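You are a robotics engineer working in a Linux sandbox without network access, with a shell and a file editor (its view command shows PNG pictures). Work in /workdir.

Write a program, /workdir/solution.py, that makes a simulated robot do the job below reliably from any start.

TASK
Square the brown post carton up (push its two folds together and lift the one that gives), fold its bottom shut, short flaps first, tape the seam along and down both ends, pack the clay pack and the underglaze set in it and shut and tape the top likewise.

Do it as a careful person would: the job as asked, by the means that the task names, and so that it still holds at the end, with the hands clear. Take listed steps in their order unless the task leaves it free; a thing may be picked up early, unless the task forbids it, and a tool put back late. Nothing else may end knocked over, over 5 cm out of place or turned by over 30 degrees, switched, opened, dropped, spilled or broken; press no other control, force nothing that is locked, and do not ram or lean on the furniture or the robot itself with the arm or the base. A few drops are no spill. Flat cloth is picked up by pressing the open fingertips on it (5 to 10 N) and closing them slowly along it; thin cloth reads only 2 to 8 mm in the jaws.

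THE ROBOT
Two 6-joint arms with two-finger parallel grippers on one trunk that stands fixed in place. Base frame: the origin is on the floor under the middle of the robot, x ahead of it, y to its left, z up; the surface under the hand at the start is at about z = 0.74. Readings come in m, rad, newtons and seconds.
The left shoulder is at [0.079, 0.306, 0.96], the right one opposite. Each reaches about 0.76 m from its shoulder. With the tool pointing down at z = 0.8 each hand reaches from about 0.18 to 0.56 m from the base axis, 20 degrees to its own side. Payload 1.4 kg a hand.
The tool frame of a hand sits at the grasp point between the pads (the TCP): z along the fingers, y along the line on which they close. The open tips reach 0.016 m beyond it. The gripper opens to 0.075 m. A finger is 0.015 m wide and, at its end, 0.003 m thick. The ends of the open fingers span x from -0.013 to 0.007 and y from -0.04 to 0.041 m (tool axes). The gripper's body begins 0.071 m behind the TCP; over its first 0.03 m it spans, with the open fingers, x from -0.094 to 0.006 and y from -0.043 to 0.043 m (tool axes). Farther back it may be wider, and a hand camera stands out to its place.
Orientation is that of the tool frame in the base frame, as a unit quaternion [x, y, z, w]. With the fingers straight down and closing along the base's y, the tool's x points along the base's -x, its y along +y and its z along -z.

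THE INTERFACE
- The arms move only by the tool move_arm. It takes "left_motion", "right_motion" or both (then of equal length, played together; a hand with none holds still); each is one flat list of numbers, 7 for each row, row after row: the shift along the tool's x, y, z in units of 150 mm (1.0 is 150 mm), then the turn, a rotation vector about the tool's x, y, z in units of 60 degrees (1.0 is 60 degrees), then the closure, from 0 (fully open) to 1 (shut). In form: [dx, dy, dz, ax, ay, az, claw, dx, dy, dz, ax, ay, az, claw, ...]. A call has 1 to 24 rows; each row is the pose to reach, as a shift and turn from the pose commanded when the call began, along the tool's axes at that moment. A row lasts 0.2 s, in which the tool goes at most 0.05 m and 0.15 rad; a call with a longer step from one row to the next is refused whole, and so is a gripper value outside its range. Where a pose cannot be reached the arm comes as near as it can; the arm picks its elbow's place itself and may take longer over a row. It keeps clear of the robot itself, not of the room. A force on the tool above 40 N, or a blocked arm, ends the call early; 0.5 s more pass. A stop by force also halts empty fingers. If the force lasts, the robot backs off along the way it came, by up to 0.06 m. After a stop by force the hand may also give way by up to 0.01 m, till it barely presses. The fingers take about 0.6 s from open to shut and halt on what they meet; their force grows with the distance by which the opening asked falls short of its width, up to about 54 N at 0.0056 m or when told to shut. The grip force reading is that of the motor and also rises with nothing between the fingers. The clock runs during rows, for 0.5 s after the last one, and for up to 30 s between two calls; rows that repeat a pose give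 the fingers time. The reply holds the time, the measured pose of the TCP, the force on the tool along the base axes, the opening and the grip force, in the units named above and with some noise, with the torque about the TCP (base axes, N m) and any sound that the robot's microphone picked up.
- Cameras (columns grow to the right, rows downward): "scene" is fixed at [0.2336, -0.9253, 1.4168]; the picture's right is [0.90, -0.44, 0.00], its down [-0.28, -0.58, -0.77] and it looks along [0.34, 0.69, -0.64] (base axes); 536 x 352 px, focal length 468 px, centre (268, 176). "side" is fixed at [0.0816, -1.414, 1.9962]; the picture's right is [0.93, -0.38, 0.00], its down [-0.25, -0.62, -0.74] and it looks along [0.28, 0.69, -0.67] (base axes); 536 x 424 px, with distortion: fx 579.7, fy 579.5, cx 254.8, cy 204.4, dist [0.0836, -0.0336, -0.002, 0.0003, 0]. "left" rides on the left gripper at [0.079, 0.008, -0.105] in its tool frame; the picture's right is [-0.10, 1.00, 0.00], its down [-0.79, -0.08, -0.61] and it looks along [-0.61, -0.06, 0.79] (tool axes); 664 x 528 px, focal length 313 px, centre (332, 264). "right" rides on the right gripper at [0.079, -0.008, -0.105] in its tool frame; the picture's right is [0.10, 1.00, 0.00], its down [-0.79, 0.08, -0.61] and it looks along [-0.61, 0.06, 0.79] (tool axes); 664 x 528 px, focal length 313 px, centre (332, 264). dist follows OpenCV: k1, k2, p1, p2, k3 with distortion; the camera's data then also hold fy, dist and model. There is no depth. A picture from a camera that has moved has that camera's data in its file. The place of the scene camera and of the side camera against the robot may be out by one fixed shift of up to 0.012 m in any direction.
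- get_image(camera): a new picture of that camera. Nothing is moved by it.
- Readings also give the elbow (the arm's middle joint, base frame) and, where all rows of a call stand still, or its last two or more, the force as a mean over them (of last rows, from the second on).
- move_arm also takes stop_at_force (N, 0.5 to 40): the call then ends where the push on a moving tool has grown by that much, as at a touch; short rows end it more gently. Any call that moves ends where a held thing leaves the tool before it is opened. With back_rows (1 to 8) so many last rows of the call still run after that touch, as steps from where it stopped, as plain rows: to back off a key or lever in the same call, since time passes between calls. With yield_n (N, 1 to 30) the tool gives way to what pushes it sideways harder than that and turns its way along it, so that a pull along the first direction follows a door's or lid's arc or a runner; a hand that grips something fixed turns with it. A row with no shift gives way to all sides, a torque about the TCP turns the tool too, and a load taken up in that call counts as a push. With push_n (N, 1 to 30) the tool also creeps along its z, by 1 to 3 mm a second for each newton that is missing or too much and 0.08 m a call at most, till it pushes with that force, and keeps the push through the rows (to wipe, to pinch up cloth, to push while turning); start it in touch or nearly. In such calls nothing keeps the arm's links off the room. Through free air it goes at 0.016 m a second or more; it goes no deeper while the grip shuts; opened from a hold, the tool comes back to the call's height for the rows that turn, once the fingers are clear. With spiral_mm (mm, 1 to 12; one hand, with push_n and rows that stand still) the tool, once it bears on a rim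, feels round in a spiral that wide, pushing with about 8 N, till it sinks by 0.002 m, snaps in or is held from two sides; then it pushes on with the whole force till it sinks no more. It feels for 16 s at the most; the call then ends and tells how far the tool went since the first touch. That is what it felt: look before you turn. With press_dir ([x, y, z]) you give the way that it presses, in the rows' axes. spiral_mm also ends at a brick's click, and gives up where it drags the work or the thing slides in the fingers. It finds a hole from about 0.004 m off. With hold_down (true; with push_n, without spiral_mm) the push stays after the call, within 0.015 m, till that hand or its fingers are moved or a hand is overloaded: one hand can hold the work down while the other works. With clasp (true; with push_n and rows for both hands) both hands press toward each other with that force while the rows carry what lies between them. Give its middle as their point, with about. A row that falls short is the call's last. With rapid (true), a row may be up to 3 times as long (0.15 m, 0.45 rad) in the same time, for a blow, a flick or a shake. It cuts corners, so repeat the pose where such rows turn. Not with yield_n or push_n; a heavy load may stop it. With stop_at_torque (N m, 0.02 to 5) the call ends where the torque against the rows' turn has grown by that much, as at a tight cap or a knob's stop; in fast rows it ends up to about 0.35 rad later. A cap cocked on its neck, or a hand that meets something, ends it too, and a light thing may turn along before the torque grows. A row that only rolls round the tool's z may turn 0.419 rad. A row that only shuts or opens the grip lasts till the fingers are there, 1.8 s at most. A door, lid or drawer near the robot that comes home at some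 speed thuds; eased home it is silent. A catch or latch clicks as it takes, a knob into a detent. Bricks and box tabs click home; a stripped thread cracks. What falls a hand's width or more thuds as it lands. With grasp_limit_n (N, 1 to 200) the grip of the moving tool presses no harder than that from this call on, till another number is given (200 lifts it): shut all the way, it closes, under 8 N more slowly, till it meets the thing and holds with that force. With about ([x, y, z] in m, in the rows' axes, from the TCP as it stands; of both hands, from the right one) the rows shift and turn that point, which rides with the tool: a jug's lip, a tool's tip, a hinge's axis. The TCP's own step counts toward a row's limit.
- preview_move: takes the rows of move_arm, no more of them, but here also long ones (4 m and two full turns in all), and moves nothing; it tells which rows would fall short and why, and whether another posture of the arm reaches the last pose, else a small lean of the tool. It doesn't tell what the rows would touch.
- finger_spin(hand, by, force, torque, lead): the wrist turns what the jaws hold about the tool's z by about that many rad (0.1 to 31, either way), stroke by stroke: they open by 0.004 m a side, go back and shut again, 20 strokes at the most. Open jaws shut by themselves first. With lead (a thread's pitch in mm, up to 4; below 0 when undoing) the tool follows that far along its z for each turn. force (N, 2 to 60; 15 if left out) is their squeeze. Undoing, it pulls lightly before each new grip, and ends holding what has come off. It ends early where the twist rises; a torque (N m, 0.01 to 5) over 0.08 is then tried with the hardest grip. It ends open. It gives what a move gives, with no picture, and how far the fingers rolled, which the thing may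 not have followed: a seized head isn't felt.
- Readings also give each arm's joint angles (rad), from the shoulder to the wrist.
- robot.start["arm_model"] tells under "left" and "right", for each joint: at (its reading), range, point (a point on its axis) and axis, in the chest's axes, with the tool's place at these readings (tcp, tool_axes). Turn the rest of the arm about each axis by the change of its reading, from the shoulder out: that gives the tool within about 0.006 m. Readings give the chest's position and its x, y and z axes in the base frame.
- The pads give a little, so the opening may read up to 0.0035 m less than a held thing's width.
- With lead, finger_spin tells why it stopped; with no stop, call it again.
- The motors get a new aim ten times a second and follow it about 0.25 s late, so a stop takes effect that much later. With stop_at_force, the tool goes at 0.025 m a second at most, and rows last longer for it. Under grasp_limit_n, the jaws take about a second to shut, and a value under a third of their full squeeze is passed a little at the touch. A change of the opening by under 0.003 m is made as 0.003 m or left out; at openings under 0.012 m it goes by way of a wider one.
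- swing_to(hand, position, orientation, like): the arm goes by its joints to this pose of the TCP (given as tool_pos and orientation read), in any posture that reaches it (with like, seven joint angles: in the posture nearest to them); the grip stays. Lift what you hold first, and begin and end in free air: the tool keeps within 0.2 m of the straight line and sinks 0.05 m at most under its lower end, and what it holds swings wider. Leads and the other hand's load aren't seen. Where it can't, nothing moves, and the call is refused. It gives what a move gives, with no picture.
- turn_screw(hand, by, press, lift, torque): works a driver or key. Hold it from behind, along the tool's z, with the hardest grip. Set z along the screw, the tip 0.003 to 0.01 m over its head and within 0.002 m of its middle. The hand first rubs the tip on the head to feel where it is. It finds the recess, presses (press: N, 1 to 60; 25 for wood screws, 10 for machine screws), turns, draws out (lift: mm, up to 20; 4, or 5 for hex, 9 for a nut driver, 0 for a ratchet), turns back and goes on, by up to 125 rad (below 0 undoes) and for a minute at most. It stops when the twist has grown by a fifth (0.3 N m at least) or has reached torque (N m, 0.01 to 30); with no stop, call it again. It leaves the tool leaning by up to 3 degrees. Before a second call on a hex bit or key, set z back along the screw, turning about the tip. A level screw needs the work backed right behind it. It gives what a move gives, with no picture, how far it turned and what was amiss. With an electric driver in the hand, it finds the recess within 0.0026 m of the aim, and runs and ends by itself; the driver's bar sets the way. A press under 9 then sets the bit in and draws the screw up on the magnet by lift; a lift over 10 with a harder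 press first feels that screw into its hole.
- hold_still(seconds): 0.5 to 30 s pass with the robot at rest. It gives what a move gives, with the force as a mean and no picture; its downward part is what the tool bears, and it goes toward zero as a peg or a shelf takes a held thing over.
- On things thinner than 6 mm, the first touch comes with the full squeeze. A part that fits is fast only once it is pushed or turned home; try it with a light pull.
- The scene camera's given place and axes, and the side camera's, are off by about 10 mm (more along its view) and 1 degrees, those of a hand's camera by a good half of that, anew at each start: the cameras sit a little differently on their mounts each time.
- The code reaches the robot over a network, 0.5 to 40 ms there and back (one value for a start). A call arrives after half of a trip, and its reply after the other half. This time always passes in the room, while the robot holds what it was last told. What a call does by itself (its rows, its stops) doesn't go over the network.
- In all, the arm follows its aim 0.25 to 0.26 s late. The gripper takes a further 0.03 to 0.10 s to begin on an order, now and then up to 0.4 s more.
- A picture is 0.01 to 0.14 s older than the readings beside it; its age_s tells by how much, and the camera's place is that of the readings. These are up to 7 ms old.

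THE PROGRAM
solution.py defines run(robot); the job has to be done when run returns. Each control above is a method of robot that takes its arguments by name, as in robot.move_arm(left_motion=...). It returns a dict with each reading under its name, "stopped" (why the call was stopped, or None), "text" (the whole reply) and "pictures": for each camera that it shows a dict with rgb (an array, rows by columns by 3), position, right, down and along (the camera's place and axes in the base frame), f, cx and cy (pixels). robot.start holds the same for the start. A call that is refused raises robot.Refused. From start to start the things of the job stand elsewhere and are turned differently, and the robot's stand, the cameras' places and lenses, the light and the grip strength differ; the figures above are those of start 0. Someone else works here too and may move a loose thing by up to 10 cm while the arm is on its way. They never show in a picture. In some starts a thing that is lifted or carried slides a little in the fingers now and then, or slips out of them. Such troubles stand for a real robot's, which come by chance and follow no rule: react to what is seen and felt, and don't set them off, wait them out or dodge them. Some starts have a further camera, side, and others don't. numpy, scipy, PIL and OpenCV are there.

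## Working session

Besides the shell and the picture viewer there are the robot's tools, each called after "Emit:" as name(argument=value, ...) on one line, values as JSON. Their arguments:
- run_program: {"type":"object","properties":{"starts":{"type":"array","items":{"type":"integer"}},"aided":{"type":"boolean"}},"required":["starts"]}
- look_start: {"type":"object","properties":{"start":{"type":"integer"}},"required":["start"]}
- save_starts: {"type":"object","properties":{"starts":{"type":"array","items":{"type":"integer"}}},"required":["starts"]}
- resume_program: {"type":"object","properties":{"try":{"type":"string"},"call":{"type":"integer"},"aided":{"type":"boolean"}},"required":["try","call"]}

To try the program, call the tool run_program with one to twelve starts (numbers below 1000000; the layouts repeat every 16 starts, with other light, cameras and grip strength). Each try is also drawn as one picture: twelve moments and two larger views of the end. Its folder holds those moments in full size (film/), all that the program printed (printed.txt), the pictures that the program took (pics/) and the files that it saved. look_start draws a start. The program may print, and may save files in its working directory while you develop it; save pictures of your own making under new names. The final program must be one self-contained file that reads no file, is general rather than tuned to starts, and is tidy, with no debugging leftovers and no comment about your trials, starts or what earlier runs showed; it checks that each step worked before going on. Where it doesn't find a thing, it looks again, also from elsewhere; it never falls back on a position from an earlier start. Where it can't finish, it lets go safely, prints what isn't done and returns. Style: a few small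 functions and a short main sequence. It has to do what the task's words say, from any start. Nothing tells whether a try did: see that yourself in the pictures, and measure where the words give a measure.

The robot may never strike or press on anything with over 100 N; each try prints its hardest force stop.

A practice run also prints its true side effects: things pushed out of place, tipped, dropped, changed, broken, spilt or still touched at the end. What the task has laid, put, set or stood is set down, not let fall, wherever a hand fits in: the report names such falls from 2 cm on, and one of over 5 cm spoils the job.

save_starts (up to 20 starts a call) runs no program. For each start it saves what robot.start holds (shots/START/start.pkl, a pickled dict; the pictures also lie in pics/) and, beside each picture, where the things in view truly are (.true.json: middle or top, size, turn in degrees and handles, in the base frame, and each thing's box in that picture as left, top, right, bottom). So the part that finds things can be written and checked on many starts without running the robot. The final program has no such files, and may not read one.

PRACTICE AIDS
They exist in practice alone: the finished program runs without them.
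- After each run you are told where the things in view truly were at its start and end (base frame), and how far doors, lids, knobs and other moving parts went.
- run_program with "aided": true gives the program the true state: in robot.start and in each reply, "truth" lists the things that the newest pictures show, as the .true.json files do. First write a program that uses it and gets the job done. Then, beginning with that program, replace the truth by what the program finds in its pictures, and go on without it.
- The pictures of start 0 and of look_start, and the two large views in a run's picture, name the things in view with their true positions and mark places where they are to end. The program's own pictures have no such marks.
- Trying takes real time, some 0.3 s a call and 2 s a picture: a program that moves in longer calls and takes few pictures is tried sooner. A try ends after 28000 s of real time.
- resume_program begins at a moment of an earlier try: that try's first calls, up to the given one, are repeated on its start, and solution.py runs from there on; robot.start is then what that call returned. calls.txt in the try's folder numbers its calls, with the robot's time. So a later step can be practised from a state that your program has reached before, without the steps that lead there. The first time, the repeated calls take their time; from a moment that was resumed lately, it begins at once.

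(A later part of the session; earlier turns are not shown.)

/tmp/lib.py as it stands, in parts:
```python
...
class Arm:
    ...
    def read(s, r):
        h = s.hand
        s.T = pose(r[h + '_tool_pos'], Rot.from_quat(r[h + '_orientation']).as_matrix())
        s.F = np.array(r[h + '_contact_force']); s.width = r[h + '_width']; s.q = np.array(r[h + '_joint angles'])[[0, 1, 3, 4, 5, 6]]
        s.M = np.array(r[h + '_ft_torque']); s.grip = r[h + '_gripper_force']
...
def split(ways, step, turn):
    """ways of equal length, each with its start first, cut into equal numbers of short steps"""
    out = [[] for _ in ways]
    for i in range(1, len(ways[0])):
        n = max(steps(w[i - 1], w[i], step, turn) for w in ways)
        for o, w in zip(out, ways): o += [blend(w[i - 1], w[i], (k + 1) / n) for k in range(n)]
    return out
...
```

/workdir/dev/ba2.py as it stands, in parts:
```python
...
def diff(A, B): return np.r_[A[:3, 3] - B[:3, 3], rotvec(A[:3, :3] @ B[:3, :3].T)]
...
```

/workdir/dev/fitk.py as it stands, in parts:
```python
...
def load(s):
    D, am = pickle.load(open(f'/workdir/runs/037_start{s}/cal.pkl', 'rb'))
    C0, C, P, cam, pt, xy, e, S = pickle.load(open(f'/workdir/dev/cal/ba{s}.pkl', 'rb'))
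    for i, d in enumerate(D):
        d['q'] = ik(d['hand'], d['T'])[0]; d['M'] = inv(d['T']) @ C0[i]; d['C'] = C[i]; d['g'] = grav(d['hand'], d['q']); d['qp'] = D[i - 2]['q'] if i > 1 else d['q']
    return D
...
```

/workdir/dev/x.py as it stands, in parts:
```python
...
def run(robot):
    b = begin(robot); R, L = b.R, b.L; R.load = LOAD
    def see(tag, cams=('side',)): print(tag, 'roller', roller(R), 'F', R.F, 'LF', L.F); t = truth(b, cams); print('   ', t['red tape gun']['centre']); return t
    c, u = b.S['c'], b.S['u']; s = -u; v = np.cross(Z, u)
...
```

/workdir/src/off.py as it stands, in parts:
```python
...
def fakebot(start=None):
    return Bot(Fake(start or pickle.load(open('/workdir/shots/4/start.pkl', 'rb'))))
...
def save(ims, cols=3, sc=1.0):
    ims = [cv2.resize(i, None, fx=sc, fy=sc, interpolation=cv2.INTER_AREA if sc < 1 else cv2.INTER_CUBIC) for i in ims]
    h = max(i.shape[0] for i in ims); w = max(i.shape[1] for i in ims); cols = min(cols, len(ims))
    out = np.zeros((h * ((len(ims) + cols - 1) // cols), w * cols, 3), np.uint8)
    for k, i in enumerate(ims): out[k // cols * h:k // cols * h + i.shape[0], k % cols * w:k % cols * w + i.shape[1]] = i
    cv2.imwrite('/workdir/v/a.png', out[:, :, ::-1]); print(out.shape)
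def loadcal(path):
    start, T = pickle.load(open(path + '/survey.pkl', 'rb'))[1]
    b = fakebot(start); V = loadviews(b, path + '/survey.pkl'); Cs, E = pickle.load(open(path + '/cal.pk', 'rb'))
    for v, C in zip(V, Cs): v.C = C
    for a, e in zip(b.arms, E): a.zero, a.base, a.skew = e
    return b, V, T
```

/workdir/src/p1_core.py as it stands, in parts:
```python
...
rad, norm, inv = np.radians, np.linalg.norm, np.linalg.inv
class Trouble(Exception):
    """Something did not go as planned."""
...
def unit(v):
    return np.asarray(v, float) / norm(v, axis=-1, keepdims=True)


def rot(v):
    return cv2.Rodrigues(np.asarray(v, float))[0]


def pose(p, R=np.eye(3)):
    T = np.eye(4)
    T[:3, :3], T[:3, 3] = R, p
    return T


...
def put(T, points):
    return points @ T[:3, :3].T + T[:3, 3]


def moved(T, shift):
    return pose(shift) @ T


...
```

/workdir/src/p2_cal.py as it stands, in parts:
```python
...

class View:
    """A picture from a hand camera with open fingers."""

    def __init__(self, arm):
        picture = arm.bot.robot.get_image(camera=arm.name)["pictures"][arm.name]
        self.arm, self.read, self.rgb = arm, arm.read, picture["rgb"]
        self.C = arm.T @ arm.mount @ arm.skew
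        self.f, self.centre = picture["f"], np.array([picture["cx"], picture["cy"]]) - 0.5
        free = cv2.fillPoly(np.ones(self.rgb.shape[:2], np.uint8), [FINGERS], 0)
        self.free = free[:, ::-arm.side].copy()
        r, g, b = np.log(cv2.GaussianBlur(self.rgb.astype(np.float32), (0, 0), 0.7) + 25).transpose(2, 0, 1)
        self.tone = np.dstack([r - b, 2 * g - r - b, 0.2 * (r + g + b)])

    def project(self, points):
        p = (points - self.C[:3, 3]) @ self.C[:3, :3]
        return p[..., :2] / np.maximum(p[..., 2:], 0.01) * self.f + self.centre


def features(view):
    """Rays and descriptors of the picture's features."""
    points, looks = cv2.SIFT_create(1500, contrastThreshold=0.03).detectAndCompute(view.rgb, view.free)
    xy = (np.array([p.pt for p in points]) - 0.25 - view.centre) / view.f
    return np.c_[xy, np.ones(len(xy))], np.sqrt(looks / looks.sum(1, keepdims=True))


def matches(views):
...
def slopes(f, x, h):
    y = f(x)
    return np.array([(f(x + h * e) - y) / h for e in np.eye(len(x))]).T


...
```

View /workdir/v/a.png

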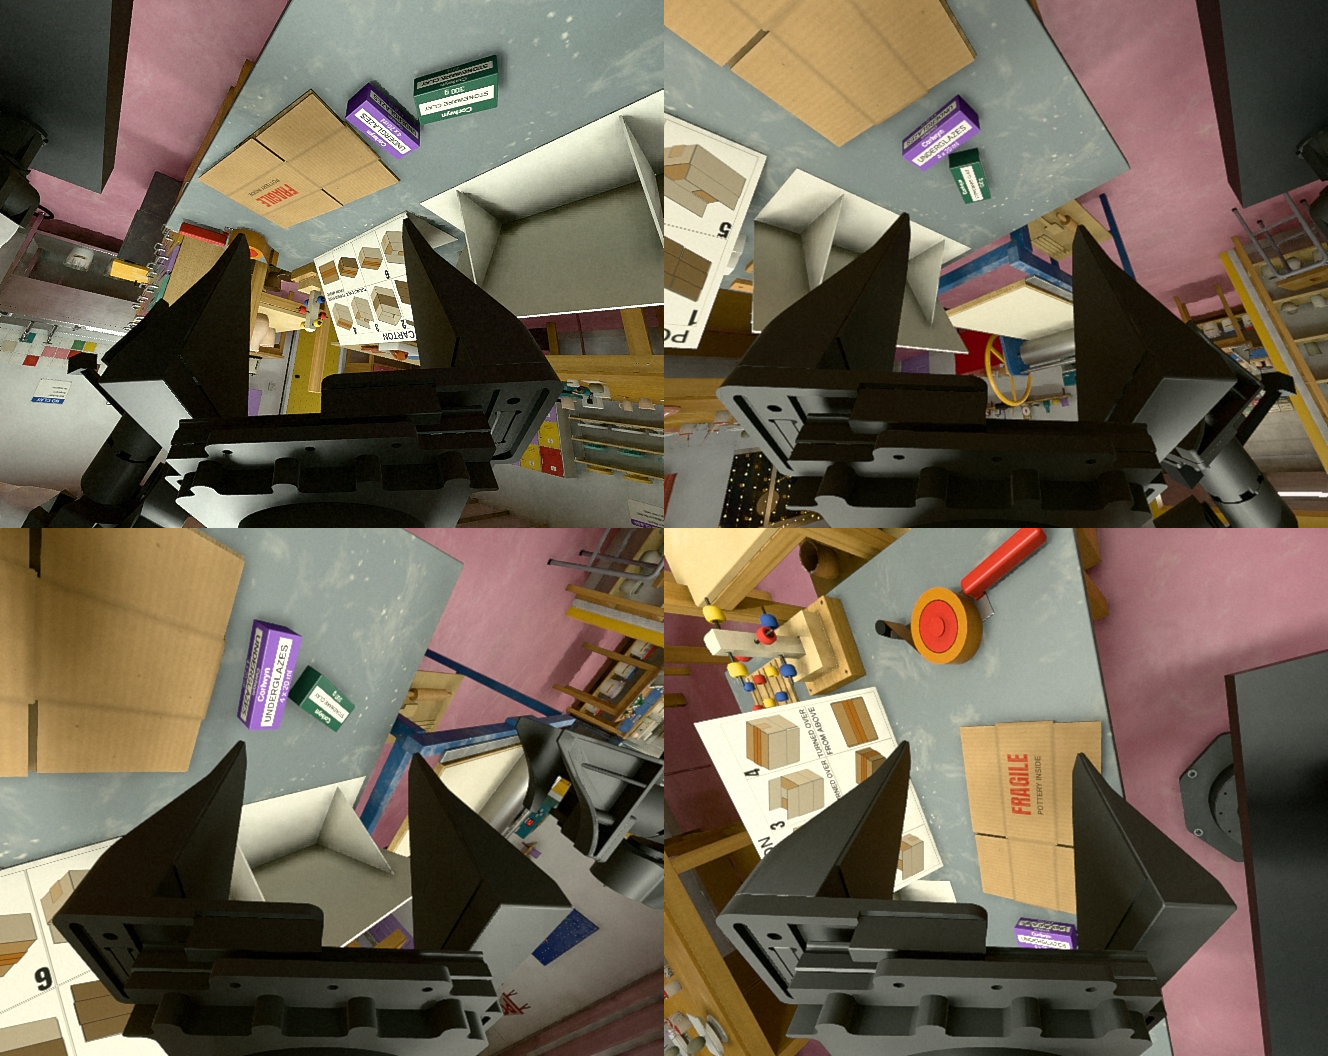

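```bash
cd /workdir/src; cat > o_col.py <<'E'
from off import *
ims=[]
for s in sorted(os.listdir('/workdir/shots'),key=int):
    st=pickle.load(open(f'/workdir/shots/{s}/start.pkl','rb')); b=fakebot(st); b.robot.reply=st
    out=[]
    for a in b.arms:
        v=View(a)
        g=np.stack(np.meshgrid(np.arange(0.4,0.62,0.01),np.arange(-0.7,0.25,0.01),[0.]),-1).reshape(-1,3)
        uv=v.project(g).round().astype(int); ok=(uv>=0).all(1)&(uv<[664,528]).all(1); uv=uv[ok]; uv=uv[v.free[uv[:,1],uv[:,0]]>0]
        px=cv2.blur(v.rgb,(5,5))[uv[:,1],uv[:,0]].astype(float); k=(np.ptp(px,axis=1)<0.3*px.max(1))&(px.max(1)>60)
        t=np.median(px[k],0); out.append((len(px),k.sum(),t))
        hsv=cv2.cvtColor((cv2.GaussianBlur(v.rgb,(0,0),1)/t).astype(np.float32),cv2.COLOR_RGB2HSV)
        m=(v.free>0)&(hsv[...,2]>0.12); m[330:]=0
        h=np.histogram2d(hsv[...,1][m],hsv[...,0][m],bins=(70,240),range=((0,1),(0,360)))[0]
        im=np.dstack([np.clip(np.log(h+1)*45,0,255).astype(np.uint8)]*3); im[:,::20,0]=120; im[::14,:,2]=140; ims.append(im)
    print(s,out)
save(ims,4,1.3)
E
python3 o_col.py
```

```text
0 [(437, np.int64(374), array([133., 145., 144.])), (1394, np.int64(734), array([135., 151., 151.]))]
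1 [(361, np.int64(271), array([122., 140., 143.])), (934, np.int64(565), array([143., 164., 166.]))]
2 [(425, np.int64(362), array([184., 196., 187.])), (1464, np.int64(742), array([142., 148., 136.]))]
3 [(407, np.int64(382), array([111., 118., 110.])), (1380, np.int64(907), array([156., 163., 148.]))]
4 [(882, np.int64(380), array([136., 162., 170.])), (966, np.int64(761), array([174., 174., 143.]))]
5 [(404, np.int64(377), array([146., 163., 167.])), (1263, np.int64(665), array([139., 153., 154.]))]
6 [(362, np.int64(244), array([152., 171., 168.])), (972, np.int64(422), array([148., 169., 166.]))]
7 [(560, np.int64(302), array([147., 155., 148.])), (1251, np.int64(576), array([149., 160., 154.]))]
8 [(428, np.int64(371), array([138., 150., 142.])), (1247, np.int64(619), array([130., 137., 127.]))]
9 [(491, np.int64(376), array([154.5, 163. , 162. ])), (1366, np.int64(638), array([159., 179., 183.]))]
10 [(401, np.int64(239), array([133., 146., 148.])), (1072, np.int64(538), array([127., 140., 143.]))]
11 [(440, np.int64(343), array([113., 129., 133.])), (1334, np.int64(637), array([ 98., 116., 119.]))]
12 [(343, np.int64(248), array([136., 150., 147.])), (954, np.int64(436), array([118., 132., 131.]))]
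13 [(982, np.int64(604), array([156., 166., 154.])), (1036, np.int64(603), array([145., 157., 152.]))]
14 [(562, np.int64(311), array([153., 167., 157.])), (1239, np.int64(653), array([151., 165., 157.]))]
15 [(512, np.int64(223), array([135., 152., 155.])), (986, np.int64(531), array([177., 188., 187.]))]
(728, 1248, 3)
```

View /workdir/v/a.png

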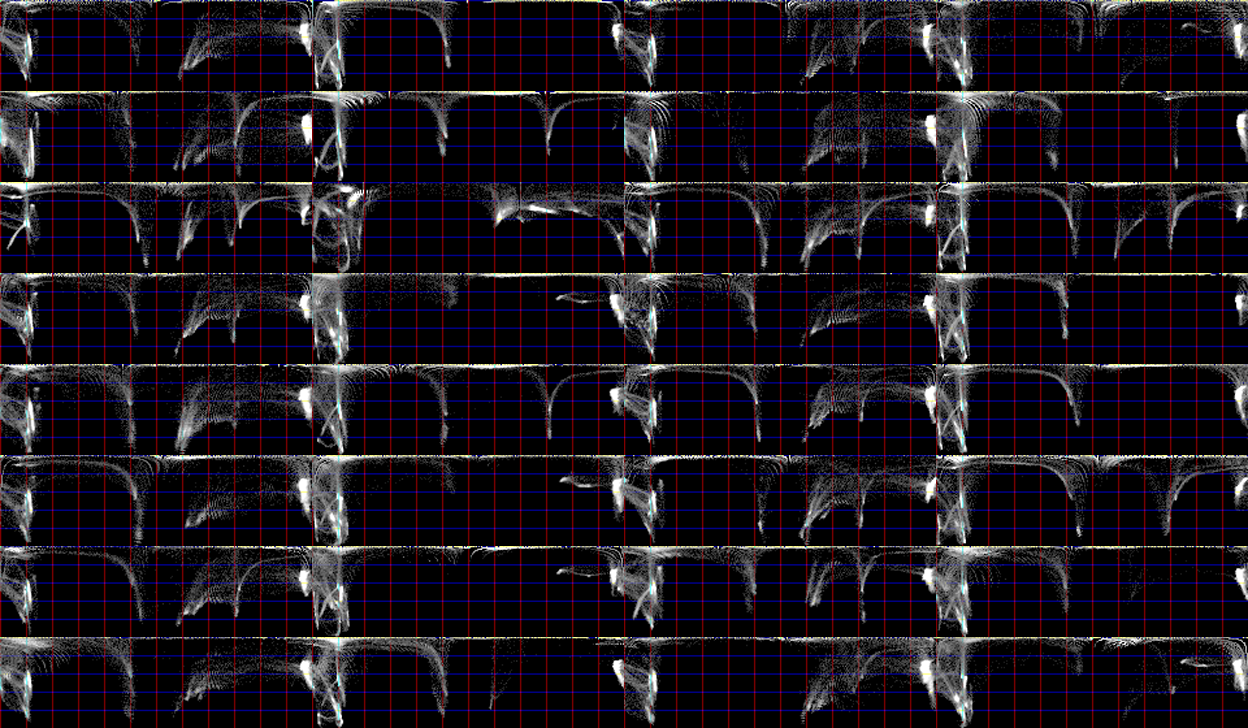

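```bash
cd /workdir/src; python3 - <<'E'
s=open('p2_cal.py').read()
s=s.replace('''        return p[..., :2] / np.maximum(p[..., 2:], 0.01) * self.f + self.centre
''','''        return p[..., :2] / np.maximum(p[..., 2:], 0.01) * self.f + self.centre

    def mask(self, colour):
        """Where the picture has a colour, given by its hue and saturation against the table's grey."""
        balanced = cv2.blur(self.rgb, (3, 3)) / self.arm.grey
        hue, strength, light = cv2.split(cv2.cvtColor(balanced.astype(np.float32), cv2.COLOR_RGB2HSV))
        first, span, weakest, strongest, darkest = colour
        found = ((hue - first) % 360 <= span) & (strength >= weakest) & (strength <= strongest) & (light > darkest)
        return cv2.medianBlur(found * self.free, 3)
''')
s=s.replace('''

class View:''','''
GREY, CARD, TAPE = (0, 360, 0, 0.17, 0.55), (18, 28, 0.25, 1, 0.08), (18, 28, 0.76, 1, 0.15)
ORANGE_RED, GREEN, PURPLE = (350, 56, 0.7, 1, 0.15), (120, 60, 0.28, 1, 0.08), (255, 37, 0.35, 1, 0.12)


class View:''')
open('p2_cal.py','w').write(s)
E
cat > p3_vision.py <<'E'


# ---------------------------------------------------------------- fitting shapes to pictures

GRID = np.stack(np.meshgrid(np.arange(0.15, 0.85, 0.004), np.arange(-0.9, 0.6, 0.004), [0], indexing="ij"), -1)[:, :, 0]


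def sample(image, at, mode=cv2.INTER_LINEAR):
    return cv2.remap(image, at.astype(np.float32), None, mode)


def share(views, masks, points):
    """For each point, the share of the pictures that have it in their mask."""
    hits = seen = 0.0
    for view, mask in zip(views, masks):
        at = view.project(points)
        hits, seen = hits + sample(mask, at, cv2.INTER_NEAREST), seen + sample(view.free, at, cv2.INTER_NEAREST)
    return hits / np.maximum(seen, min(len(views), 2))


def block(low, high):
    """The six faces of a box."""
    corners = np.array([[(low, high)[i >> k & 1][k] for k in range(3)] for i in range(8)], float)
    return corners[[[0, 2, 3, 1], [4, 5, 7, 6], [0, 1, 5, 4], [2, 6, 7, 3], [0, 4, 6, 2], [1, 3, 7, 5]]]


def sides(faces):
    return np.stack([faces, np.roll(faces, -1, 1)], 2).reshape(-1, 2, 3)


def hidden(points, faces, eye):
    """Which points lie behind one of the faces."""
    a, b = faces[:, 1] - faces[:, 0], faces[:, 3] - faces[:, 0]
    M = inv(np.stack([a, b, np.cross(a, b)], 2))
    start, way = np.einsum("fij,fj->fi", M, eye - faces[:, 0]), np.einsum("fij,pj->pfi", M, points - eye)
    t = -start[:, 2] / (way[..., 2] + 1e-12)
    inside = (abs(start[:, :2] + t[..., None] * way[..., :2] - 0.5) < 0.5).all(2)
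    return (inside & (t > 0) & (t < 1 - 0.002 / norm(points - eye, axis=1)[:, None])).any(1)


def nearest_edges(view, points, along, reach):
    """Where the picture has an edge across from each point, its normal, its weight, and whether it is in view."""
    at = view.project(points)
    way = unit(view.project(points + 0.01 * along) - at + 1e-9)
    normal, s = way[:, ::-1] * [1, -1], np.arange(-reach - 1.5, reach + 2)
    line = at[:, None] + s[:, None] * normal[:, None]
    step = norm(np.diff(sum(sample(view.tone, line + k * way[:, None]) for k in (-2, 0, 2)) / 3, axis=1), axis=2)
    a, b, c, s = step[:, :-2], step[:, 1:-1], step[:, 2:], s[2:-1] - 0.5
    peak = (b >= a) & (b >= c)
    best = np.arange(len(at)), (peak * np.minimum(b, 0.12) * np.exp(-(s / reach)**2)).argmax(1)
    shift = (s + np.clip(0.5 * (a - c) / np.minimum(a - 2 * b + c, -1e-6), -0.5, 0.5))[best]
    in_view = sample(view.free, line, cv2.INTER_NEAREST).min(1)
    return at + shift[:, None] * normal, normal, in_view * (peak * np.clip(b / 0.04 - 0.25, 0, 1))[best], in_view


class Thing:
    """A thing with a pose T, the angles of its joints, and a body of four-sided faces."""
    joints, loose = np.zeros(0), np.array([0.03, 0.03, 0, 0, 0, 0.3])

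    def edges(self, joints):
        return sides(self.faces(joints))

    def changed(self, x):
        """The pose and the joints after a shift, a turn about the middle and a change of the joints."""
        return pose(self.T[:3, 3] + x[:3], rot(x[3:6]) @ self.T[:3, :3]), self.joints + x[6:]

    def shape(self, x, part):
        T, joints = self.changed(x)
        return put(T, part(joints))

    def mask(self, view):
        return cv2.morphologyEx(view.mask(self.colour), cv2.MORPH_CLOSE, np.ones((9, 9), np.uint8))

    def overlap(self, views, spread):
        """The change that lays the silhouette best on the thing's colour, and how much of it has that colour."""
        masks = [self.mask(view)[1::3, 1::3] for view in views]
        frees = [view.free[1::3, 1::3] for view in views]

        def count(x):
            faces, hits, area = self.shape(x, self.faces), 0, 1
            for view, mask, free in zip(views, masks, frees):
                cover = np.zeros_like(mask)
                for face in ((view.project(faces) - 1) / 3 * 16).astype(np.int32):
                    cv2.fillConvexPoly(cover, face, 1, shift=4)
                hits, area = hits + cv2.countNonZero(cover & mask), area + cv2.countNonZero(cover & free)
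            return 2 * hits - area, hits / area

        rng, x = np.random.default_rng(0), 0 * spread
        best = count(x)
        for size in np.geomspace(1, 0.02, 200 * np.count_nonzero(spread)):
            trial = x + size * spread * rng.normal(size=len(x)) * (rng.random(len(x)) < 0.5)
            if (abs(trial) <= 3 * spread).all() and (score := count(trial))[0] > best[0]:
                x, best = trial, score
        return x, best[1]

    def snap(self, views, x, spread):
        """The change that lays the edges best on those of the pictures, and the share that then fit."""
        ends, x0 = self.shape(x, self.edges), x
        counts = np.maximum(norm(ends[:, 1] - ends[:, 0], axis=1) / 0.006, 1).astype(int)
        edge = np.repeat(np.arange(len(counts)), counts)
        t = np.concatenate([(np.arange(n) + 0.5) / n for n in counts])[:, None]

        def outline(x):
            a, b = self.shape(x, self.edges)[edge].swapaxes(0, 1)
            return a + t * (b - a), b - a

        def misses(x):
            points = outline(x)[0]
            return np.concatenate([((view.project(points[k]) - at) * normal).sum(1)
                                   for view, k, at, normal in zip(views, shown, ats, normals)])

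        for reach in (8, 5, 3, 2):
            (points, along), faces = outline(x), self.shape(x, self.faces)
            shown = [~hidden(points, faces, view.C[:3, 3]) for view in views]
            ats, normals, weights, in_view = zip(*(nearest_edges(view, points[k], along[k], reach)
                                                   for view, k in zip(views, shown)))
            J = slopes(lambda d: misses(x + d * spread), 0 * x, 0.001)
            for _ in range(4):
                r = misses(x)
                w = 0.1 * np.concatenate(weights) / (1 + (4 * r / reach)**2)
                x = x - spread * np.linalg.solve(J.T @ (w[:, None] * J) + np.eye(len(x)),
                                                 J.T @ (w * r) + (x - x0) / (spread + 1e-9))
        return x, np.concatenate(weights) @ (abs(misses(x)) < 1.5) / (np.concatenate(in_view).sum() + 20)

    def fit(self, views, spread=None):
        """Fit the thing to the pictures near where it is thought to be; give how well it fits."""
        spread = self.loose if spread is None else np.asarray(spread)
        spread = np.pad(spread, (0, 6 + len(self.joints) - len(spread)))
        x, filled = self.overlap(views[::len(views) // 8 + 1], spread)
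        x, sharp = self.snap(views, x, spread / 3)
        self.T, self.joints = self.changed(x)
        return filled, sharp

    def seek(self, views):
        """Put the thing where the pictures show most of its colour on the table."""
        height = self.T[2, 3]
        votes = share(views, [self.mask(view) for view in views], GRID + height * Z)
        votes = cv2.GaussianBlur(votes, (0, 0), self.radius / 0.004)
        self.T[:3, 3] = GRID.reshape(-1, 3)[votes.argmax()] + height * Z


def level(p, yaw):
    return pose(p, rot(yaw * Z))


def heading(T):
    return np.arctan2(T[1, 0], T[0, 0])


class Pack(Thing):
    radius = 0.02

    def __init__(self, name, size, colour, weight):
        self.name, self.size, self.colour, self.weight = name, np.array(size), colour, weight
        self.T = pose(size[2] / 2 * Z)

    def faces(self, joints):
        return block(-self.size / 2, self.size / 2)

    def mask(self, view):
        mask = super().mask(view)
        for patch in cv2.findContours(mask, cv2.RETR_EXTERNAL, cv2.CHAIN_APPROX_SIMPLE)[0]:
            cv2.fillConvexPoly(mask, cv2.convexHull(patch), 1)
        return mask & view.free


class Gun(Thing):
    """The tape gun: x runs from the handle to the roller, z along the axle of the roll."""
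    name, colour, radius = "tape gun", ORANGE_RED, 0.04
    AXLE, ROLLER = np.array([0.035, 0.0085, 0]), np.array([0.1415, -0.0505, 0])

    def __init__(self):
        self.T = pose(0.029 * Z)
        turns = np.linspace(0, 2 * np.pi, 21)
        ring = np.c_[np.cos(turns), np.sin(turns), 0 * turns]
        low, high = (self.AXLE + 0.054 * ring + z * Z for z in (-0.024, 0.024))
        handle = block([-0.1535, -0.028, -0.015], [-0.033, -0.006, 0.015])
        mantle = np.stack([low[:-1], low[1:], high[1:], high[:-1]], 1)
        caps = [np.stack([rim[:5], rim[5:10], rim[10:15], rim[15:20]], 1) for rim in (low, high)]
        self.body = np.vstack([handle, mantle, *caps])
        self.rims = np.vstack([sides(handle), mantle[:, :2], mantle[:, 2:]])

    def faces(self, joints):
        return self.body

    def edges(self, joints):
        return self.rims


class Carton(Thing):
    """The carton: x along the seam, y along the tube, z across it.

    Its joints are the angle between two walls, the four flaps toward -y (which point at the robot or up)
    and the four toward +y. Of each four, the first and third are the long ones.
    """
    name, colour, radius = "carton", CARD, 0.08
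    WALL, NEAR, FAR = 0, np.arange(1, 5), np.arange(5, 9)

    def __init__(self):
        self.T, self.joints = level(0.078 * Z, -np.pi / 2), np.r_[rad(2), np.zeros(8)]

    def faces(self, joints):
        slant = np.cos(joints[0]) * X + np.sin(joints[0]) * Z
        ways = np.array([X, slant, -X, -slant])[:, None]
        out = ways[..., ::-1] * [1, 0, -1]
        corners = np.cumsum([[-0.11, 0, -0.075], 0.22 * X, 0.15 * slant, -0.22 * X, -0.15 * slant], 0)
        lines = np.stack([corners[:-1], corners[1:]], 1) + 0.003 * out + 0.0015 * ways * [[-1], [1]]
        half = np.array([0.0505, 0.047, 0.0505, 0.047])[:, None, None] * Y
        faces = [np.hstack([lines - half, (lines + half)[:, ::-1]])]
        for end, angles in ((-1, joints[self.NEAR]), (1, joints[self.FAR])):
            cos, sin = np.cos(angles)[:, None, None], np.sin(angles)[:, None, None]
            hinge = lines + end * half + 0.003 * (ways * [[1], [-1]] + (cos - 1) * out + sin * end * Y)
            faces.append(np.hstack([hinge, (hinge + 0.0762 * (cos * end * Y - sin * out))[:, ::-1]]))
        return np.vstack(faces)
E
cat >> off.py <<'E'
def draw(v, *things):
    im = v.rgb.copy()
    for t in things:
        x = np.zeros(6 + len(t.joints)); E = t.shape(x, t.edges); F = t.shape(x, t.faces)
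        P = np.vstack([np.linspace(a, b, int(norm(b - a) / 0.004) + 2) for a, b in E])
        for u in v.project(P[~hidden(P, F, v.C[:3, 3])]):
            if (u > 0).all() and (u < [663, 527]).all(): im[int(u[1] + .5), int(u[0] + .5)] = (0, 255, 255)
    return im
def desc(t): return f"{t.name[:6]} {(t.T[:3, 3] * 1000).round(1)} yaw {np.degrees(heading(t.T)):.1f} z-axis {np.degrees(t.T[:2, 2]).round(2)} {np.degrees(t.joints).round().astype(int) if len(t.joints) else ''}"
E
cat > o_v.py <<'E'
from off import *
b,V,T=loadcal(sys.argv[1])
mid=GRID[60:110:2,60:280:2]
for a in b.arms:
    px=np.vstack([sample(v.rgb,v.project(mid))[sample(v.free,v.project(mid),0)>0] for v in V if v.arm is a]).astype(float)
    a.grey=np.median(px[px[:,2]>0.85*px[:,0]],0); print(a.grey)
things=[Carton(),Pack('clay',[.1,.052,.034],GREEN,3),Pack('glaze',[.12,.045,.036],PURPLE,2),Gun()]
for t in things:
    t0=time.time()
    if isinstance(t,Carton):
        t.T[2,3]=0.005; t.seek(V); t.T[2,3]=0.078; t.T[1,3]+=0.075
    else: t.seek(V)
    print(t.T[:3,3]); print(np.round(t.fit(V,[.03,.03,.005,0,0,1.0]),2),desc(t))
    print(np.round(t.fit(V,[.004,.004,.004,.01,.01,.02]),2),desc(t),round(time.time()-t0,1))
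for k in ('brown post carton','clay pack','underglaze set','red tape gun'): print(T[k]['centre'],T[k]['yaw'])
save([draw(V[i],*things)[:330] for i in (22,23,7,15)],2)
E
python3 o_v.py ../runs/039_start8
```

```text
[135. 145. 138.]
[143. 151. 143.]
[ 0.606 -0.825  0.078]
[0.92 0.38] carton [ 571.1 -770.8   90. ] yaw -31.4 z-axis [0. 0.] [2 0 0 0 0 0 0 0 0]
[0.92 0.38] carton [ 562.8 -759.7   88.7] yaw -34.2 z-axis [-1.71  1.64] [2 0 0 0 0 0 0 0 0] 2.0
[0.51  0.068 0.017]
[0.68 0.73] clay [521.2  77.9  11.3] yaw 60.2 z-axis [0. 0.] 
[0.7  0.67] clay [523.4  76.5   8.3] yaw 60.6 z-axis [-0.53  1.37]  1.5
[ 0.478 -0.02   0.018]
[0.89 0.64] glaze [490.8 -25.4   9.2] yaw -2.5 z-axis [0. 0.] 
[0.9  0.64] glaze [492.2 -28.    6.4] yaw -3.2 z-axis [0.1  0.97]  1.6
[ 0.506 -0.624  0.029]
[0.88 0.47] tape g [ 534.6 -658.2   36. ] yaw -29.1 z-axis [0. 0.] 
[0.88 0.47] tape g [ 534.7 -658.7   35.5] yaw -28.0 z-axis [-0.61  0.55]  1.9
[0.483, -0.183, 0.742] -101.0
[0.524, 0.088, 0.757] -119.0
[0.494, -0.014, 0.758] 177.0
[0.481, -0.631, 0.769] 10.0
(660, 1328, 3)
```

View /workdir/v/a.png

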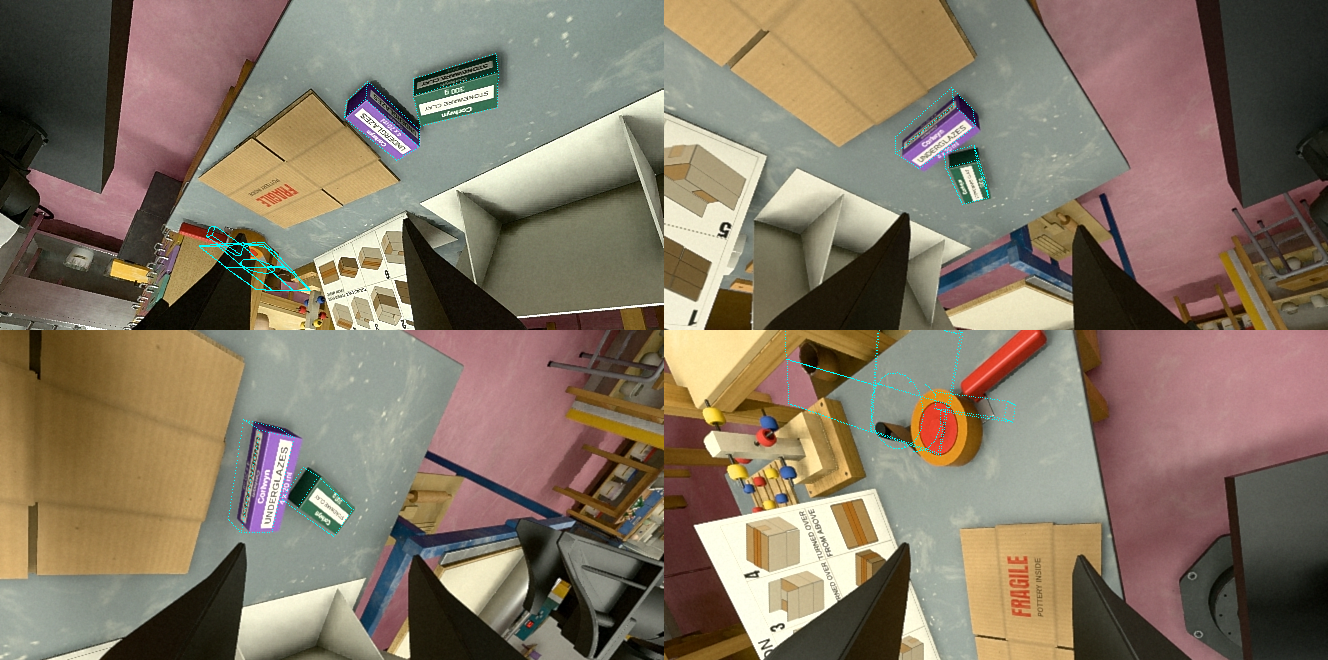

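```bash
cd /workdir/src; cat > o_m.py <<'E'
from off import *
b,V,T=loadcal(sys.argv[1])
mid=GRID[60:110:2,60:280:2]
for a in b.arms:
    px=np.vstack([sample(v.rgb,v.project(mid))[sample(v.free,v.project(mid),0)>0] for v in V if v.arm is a]).astype(float)
    a.grey=np.median(px[px[:,2]>0.85*px[:,0]],0); print(a.grey)
def m(v):
    im=v.rgb//3
    for c,col in ((GREY,(120,120,120)),(CARD,(200,160,90)),(TAPE,(255,120,0)),((350,22,0.62,1,0.15),(255,0,0)),(GREEN,(0,255,0)),(PURPLE,(160,0,255))): im[v.mask(c)>0]=col
    return im[:330]
save([m(V[i]) for i in (22,23,7,15)],2)
E
python3 o_m.py ../runs/039_start8
```

```text
[135. 145. 138.]
[143. 151. 143.]
(660, 1328, 3)
```

View /workdir/v/a.png

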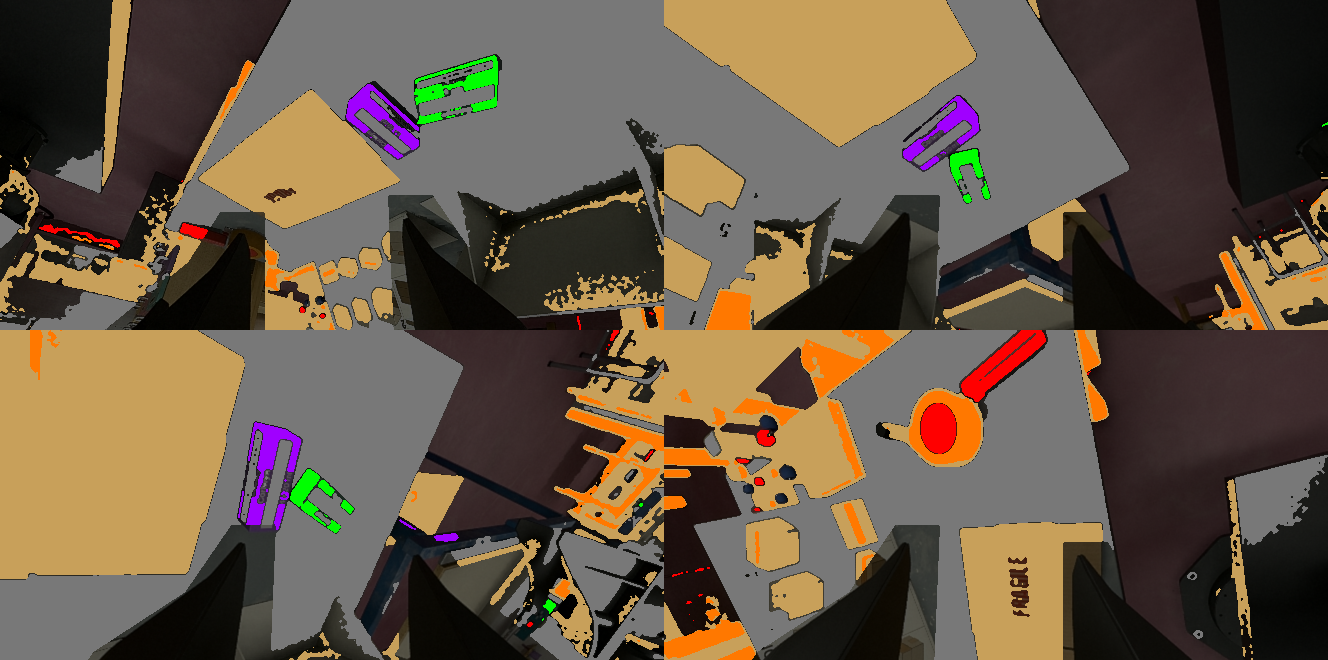

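```bash
cd /workdir/src; python3 - <<'E'
s=open('p2_cal.py').read()
s=s.replace("(18, 28, 0.25, 1, 0.08)","(18, 28, 0.32, 1, 0.08)").replace("ORANGE_RED, GREEN, PURPLE = (350, 56, 0.7, 1, 0.15)","RED, GREEN, PURPLE = (350, 24, 0.62, 1, 0.15)")
open('p2_cal.py','w').write(s)
s=open('p3_vision.py').read()
s=s.replace("views[::len(views) // 8 + 1]","views[::len(views) // 12 | 1]")
a=s.index("    def seek(self"); b=s.index("def level(")
s=s[:a]+'''    def seek(self, views, table):
        """Put the thing where the pictures show most of its colour on the table."""
        middle = self.shape(np.zeros(6 + len(self.joints)), self.faces).mean((0, 1))
        votes = share(views, [self.mask(view) for view in views], GRID + middle * Z) * table
        votes = cv2.GaussianBlur(votes, (0, 0), self.radius / 0.004)
        self.T = moved(self.T, GRID.reshape(-1, 3)[votes.argmax()] - middle * [1, 1, 0])


'''+s[b:]
a=s.index("class Gun("); b=s.index("class Carton(")
s=s[:a]+'''class Gun(Thing):
    """The tape gun's red handle and hub: x runs from the handle to the roller, z along the axle."""
    name, colour, radius = "tape gun", RED, 0.04
    AXLE, ROLLER = np.array([0.035, 0.0085, 0]), np.array([0.1415, -0.0505, 0])
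    HANDLE = block([-0.1535, -0.028, -0.015], [-0.033, -0.006, 0.015])
    RING = np.array([rot(turn * Z) @ X for turn in rad(np.arange(0, 360, 18))])

    def __init__(self):
        self.T = pose(0.029 * Z)

    def faces(self, joints):
        return np.vstack([self.HANDLE, (self.AXLE + 0.038 * self.RING + 0.026 * Z).reshape(4, 5, 3).swapaxes(0, 1)])

    def edges(self, joints):
        rims = np.array([0.038 * self.RING + 0.026 * Z, 0.054 * self.RING + 0.024 * Z])
        return np.vstack([sides(self.HANDLE), sides(self.AXLE + rims)])


'''+s[b:]
open('p3_vision.py','w').write(s)
E
cat > p4_find.py <<'E'


def find_table(bot, views):
    """Learn the table's grey in each camera, and where its edges are."""
    for arm in bot.arms:
        spots = [(view, view.project(GRID[60:110:2, 60:280:2])) for view in views if view.arm is arm]
        colours = np.vstack([sample(view.rgb, at)[sample(view.free, at) > 0] for view, at in spots])
        arm.grey = np.median(colours[colours[:, 2] > 0.85 * colours[:, 0]], 0)
    top = (share(views, [view.mask(GREY) for view in views], GRID) > 0.6).astype(np.uint8)
    _, parts, sizes, _ = cv2.connectedComponentsWithStats(cv2.morphologyEx(top, cv2.MORPH_OPEN, np.ones((3, 3))))
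    top = parts == 1 + sizes[1:, -1].argmax()
    bot.front = GRID[top.sum(1) > 50, 0, 0].min()
    near = GRID[..., 0] < bot.front + 0.4
    ys = GRID[0, (top & near).sum(0) > 40, 1]
    bot.left_edge = ys.max()
    bot.table = near & (GRID[..., 0] > bot.front) & (GRID[..., 1] > ys.min()) & (GRID[..., 1] < ys.max())


def find_things(bot, views):
    """Find all that lies on the table, and level the calibration by it."""
    points = []
    for thing in bot.things:
        height = thing.T[2, 3]
        thing.seek(views, bot.table)
        thing.fit(views, [0.03, 0.03, 0.004, 0, 0, 0.8])
        tilt = 0.02 * (thing is bot.carton)
        if min(thing.fit(views, [0.004, 0.004, 0.004, tilt, tilt, 0.02])) < 0.4:
            raise Trouble(f"the {thing.name} was not found")
        feet = [[u, v, -height] for u in (-0.11, 0.26) for v in (-0.12, 0.12)] if tilt else [-height * Z] * 2
        points += list(put(thing.T, np.array(feet)))
    points = np.array(points)
    a, b, c = np.linalg.lstsq(np.c_[points[:, :2], np.ones(len(points))], points[:, 2], rcond=None)[0]
    upright = pose(-c * Z, rot([-b, a, 0]))
    for arm in bot.arms:
        arm.base = upright @ arm.base
    for view in views:
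        view.C = upright @ view.C
    for thing in bot.things:
        thing.T = upright @ thing.T
    print(np.degrees([a, b]), c, put(upright, points)[:, 2] * 1000)
E
cat >> off.py <<'E'
def things(b):
    b.things = b.carton, b.clay, b.glaze, b.gun = Carton(), Pack('clay', [.1, .052, .034], GREEN, 3), Pack('glaze', [.12, .045, .036], PURPLE, 2), Gun()
E
cat > o_v.py <<'E'
from off import *
class G2(Gun):
    def __init__(s,T): s.T=T; s.joints=np.array([-0.1535,-0.028,-0.015,-0.033,-0.006,0.015,.038,.026,.054,.024])
    def faces(s,j): return np.vstack([block(j[:3],j[3:6]),(s.AXLE+j[6]*s.RING+j[7]*Z).reshape(4,5,3).swapaxes(0,1)])
    def edges(s,j): return np.vstack([sides(block(j[:3],j[3:6])),sides(s.AXLE+np.array([j[6]*s.RING+j[7]*Z,j[8]*s.RING+j[9]*Z]))])
class P2(Pack):
    def faces(s,j): return block(-j/2,j/2)
ims=[]
for p in sys.argv[1:]:
    b,V,T=loadcal(p); things(b); t0=time.time()
    find_table(b,V); print(b.front,b.left_edge); find_things(b,V); print(time.time()-t0)
    for t,k in zip(b.things,('brown post carton','clay pack','underglaze set','red tape gun')): print(desc(t),'  err',((t.T[:3,3]+.74*Z-T[k]['centre'])*1000).round(),T[k]['yaw'], np.round(t.snap(V,np.zeros(6+len(t.joints)),np.zeros(6+len(t.joints)))[1],2))
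    g=G2(level(b.gun.T[:3,3]*[1,1,0]+.029*Z,heading(b.gun.T))); x,q=g.snap(V,np.zeros(16),np.r_[.003,.003,0,0,0,0,[.003]*10]); print((g.joints+x[6:]),q)
    for t in (b.clay,b.glaze):
        g=P2('',t.size,t.colour,0); g.T=t.T; g.joints=t.size; x,q=g.snap(V,np.zeros(9),np.r_[[.003]*3,0,0,.02,[.003]*3]); print(g.joints+x[6:],x[:3],q)
    ims+=[draw(V[i],*b.things)[:330] for i in (7,15)]
save(ims,2)
E
python3 o_v.py ../runs/039_start8 ../runs/039_start0 ../runs/039_start13
```

```text
0.29400000000000015 0.29600000000000104
[-1.26    0.3952] 0.006550734563819041 [ 1.9243  1.836  -0.7325 -0.8209 -1.7763 -1.7763  0.6095  0.6095  0.0654  0.0654]
7.816309690475464
carton [ 476.8 -191.3   79.1] yaw -101.5 z-axis [-0.06 -0.41] [2 0 0 0 0 0 0 0 0]   err [-6. -8. 77.] -101.0 0.6
clay [521.1  78.   15.2] yaw 59.8 z-axis [-1.26  0.4 ]    err [ -3. -10.  -2.] -119.0 0.71
glaze [490.  -21.2  18.6] yaw -1.8 z-axis [-1.26  0.4 ]    err [-4. -7.  1.] 177.0 0.77
tape g [ 475.4 -637.6   29.1] yaw 11.3 z-axis [-1.26  0.4 ]    err [-6. -7.  0.] 10.0 0.79
[-0.1559 -0.0263 -0.0149 -0.0307 -0.0064  0.0146  0.0369  0.0272  0.0548  0.0256] 0.8617876319030188
[0.0983 0.0496 0.0317] [-0.001   0.001   0.0018] 0.8560405530427632
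[0.1169 0.045  0.0338] [-0.0013 -0.0001  0.0004] 0.9052162849872774
0.3580000000000002 0.264000000000001Traceback (most recent call last):
  File "/workdir/src/o_v.py", line 11, in <module>
    find_table(b,V); print(b.front,b.left_edge); find_things(b,V); print(time.time()-t0)
                                                 ~~~~~~~~~~~^^^^^
  File "<string>", line 603, in find_things
off.Trouble: the carton was not found
```

View /workdir/v/a.png

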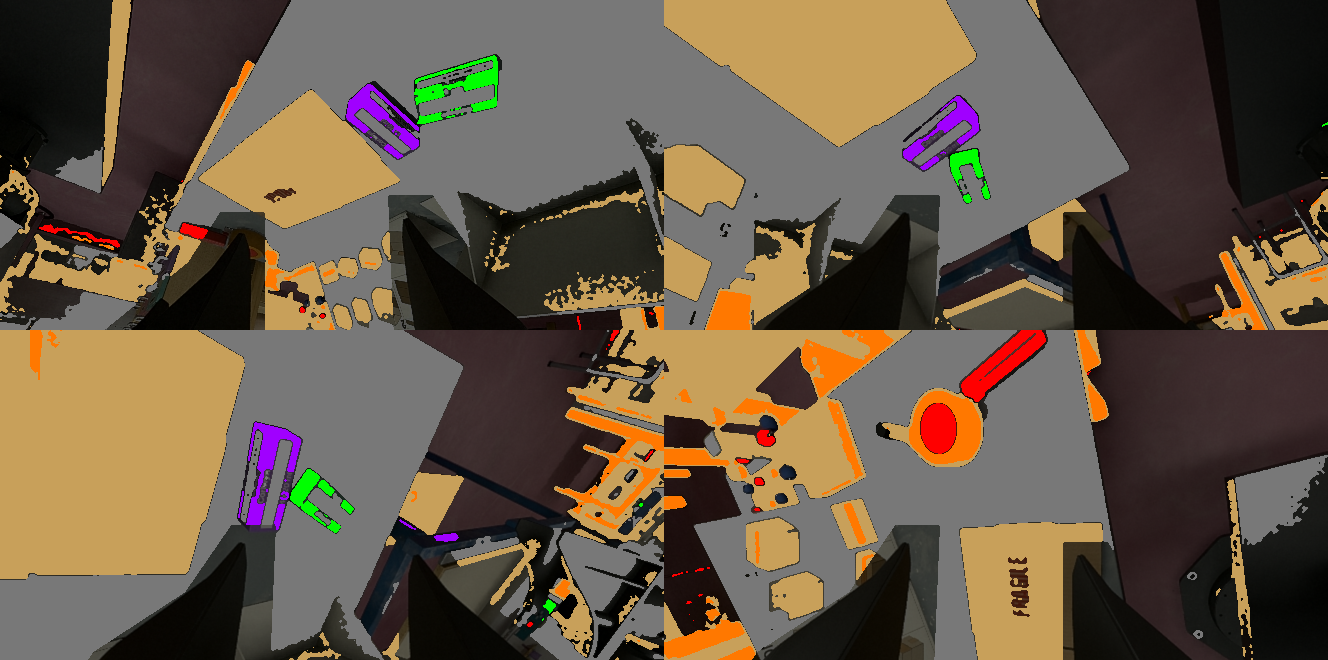

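```bash
cd /workdir/src; cat > o_v2.py <<'E'
from off import *
ims=[]
for p in sys.argv[1:]:
    b,V,T=loadcal(p); things(b); find_table(b,V); t=b.carton; t.seek(V,b.table); print(desc(t))
    print(t.fit(V,[0.03, 0.03, 0.004, 0, 0, 0.8]),desc(t))
    print(t.fit(V,[0.004, 0.004, 0.004, .02, .02, 0.02]),desc(t)); print(T['brown post carton'])
    ims+=[draw(V[i],t)[:330] for i in (7,23)]
save(ims,2)
E
python3 o_v2.py ../runs/039_start0 ../runs/039_start13
```

```text
carton [ 530. -197.   78.] yaw -90.0 z-axis [0. 0.] [2 0 0 0 0 0 0 0 0]
(0.9735952682720743, np.float64(0.36213182880930656)) carton [ 491.9 -210.9   72.2] yaw -57.2 z-axis [0. 0.] [2 0 0 0 0 0 0 0 0]
(0.9750563697857948, np.float64(0.3648196717850751)) carton [ 491.9 -211.7   72. ] yaw -57.0 z-axis [ 0.06 -0.14] [2 0 0 0 0 0 0 0 0]
{'name': 'brown post carton', 'centre': [0.484, -0.213, 0.742], 'size': [0.22, 0.101, 0.004], 'yaw': -57.0, 'tilt': 0, 'foot_top_z': [0.74, 0.743]}
carton [414. -17.  78.] yaw -90.0 z-axis [0. 0.] [2 0 0 0 0 0 0 0 0]
(0.9781287515006002, np.float64(0.5640460419476055)) carton [392.2 -10.2  75. ] yaw -84.9 z-axis [0. 0.] [2 0 0 0 0 0 0 0 0]
(0.9833528368125024, np.float64(0.5670500745271382)) carton [393.1 -11.   75.6] yaw -84.7 z-axis [ 0.59 -0.21] [2 0 0 0 0 0 0 0 0]
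{'name': 'brown post carton', 'centre': [0.395, -0.012, 0.742], 'size': [0.22, 0.101, 0.004], 'yaw': -85.0, 'tilt': 0, 'foot_top_z': [0.74, 0.743]}
(660, 1328, 3)
```

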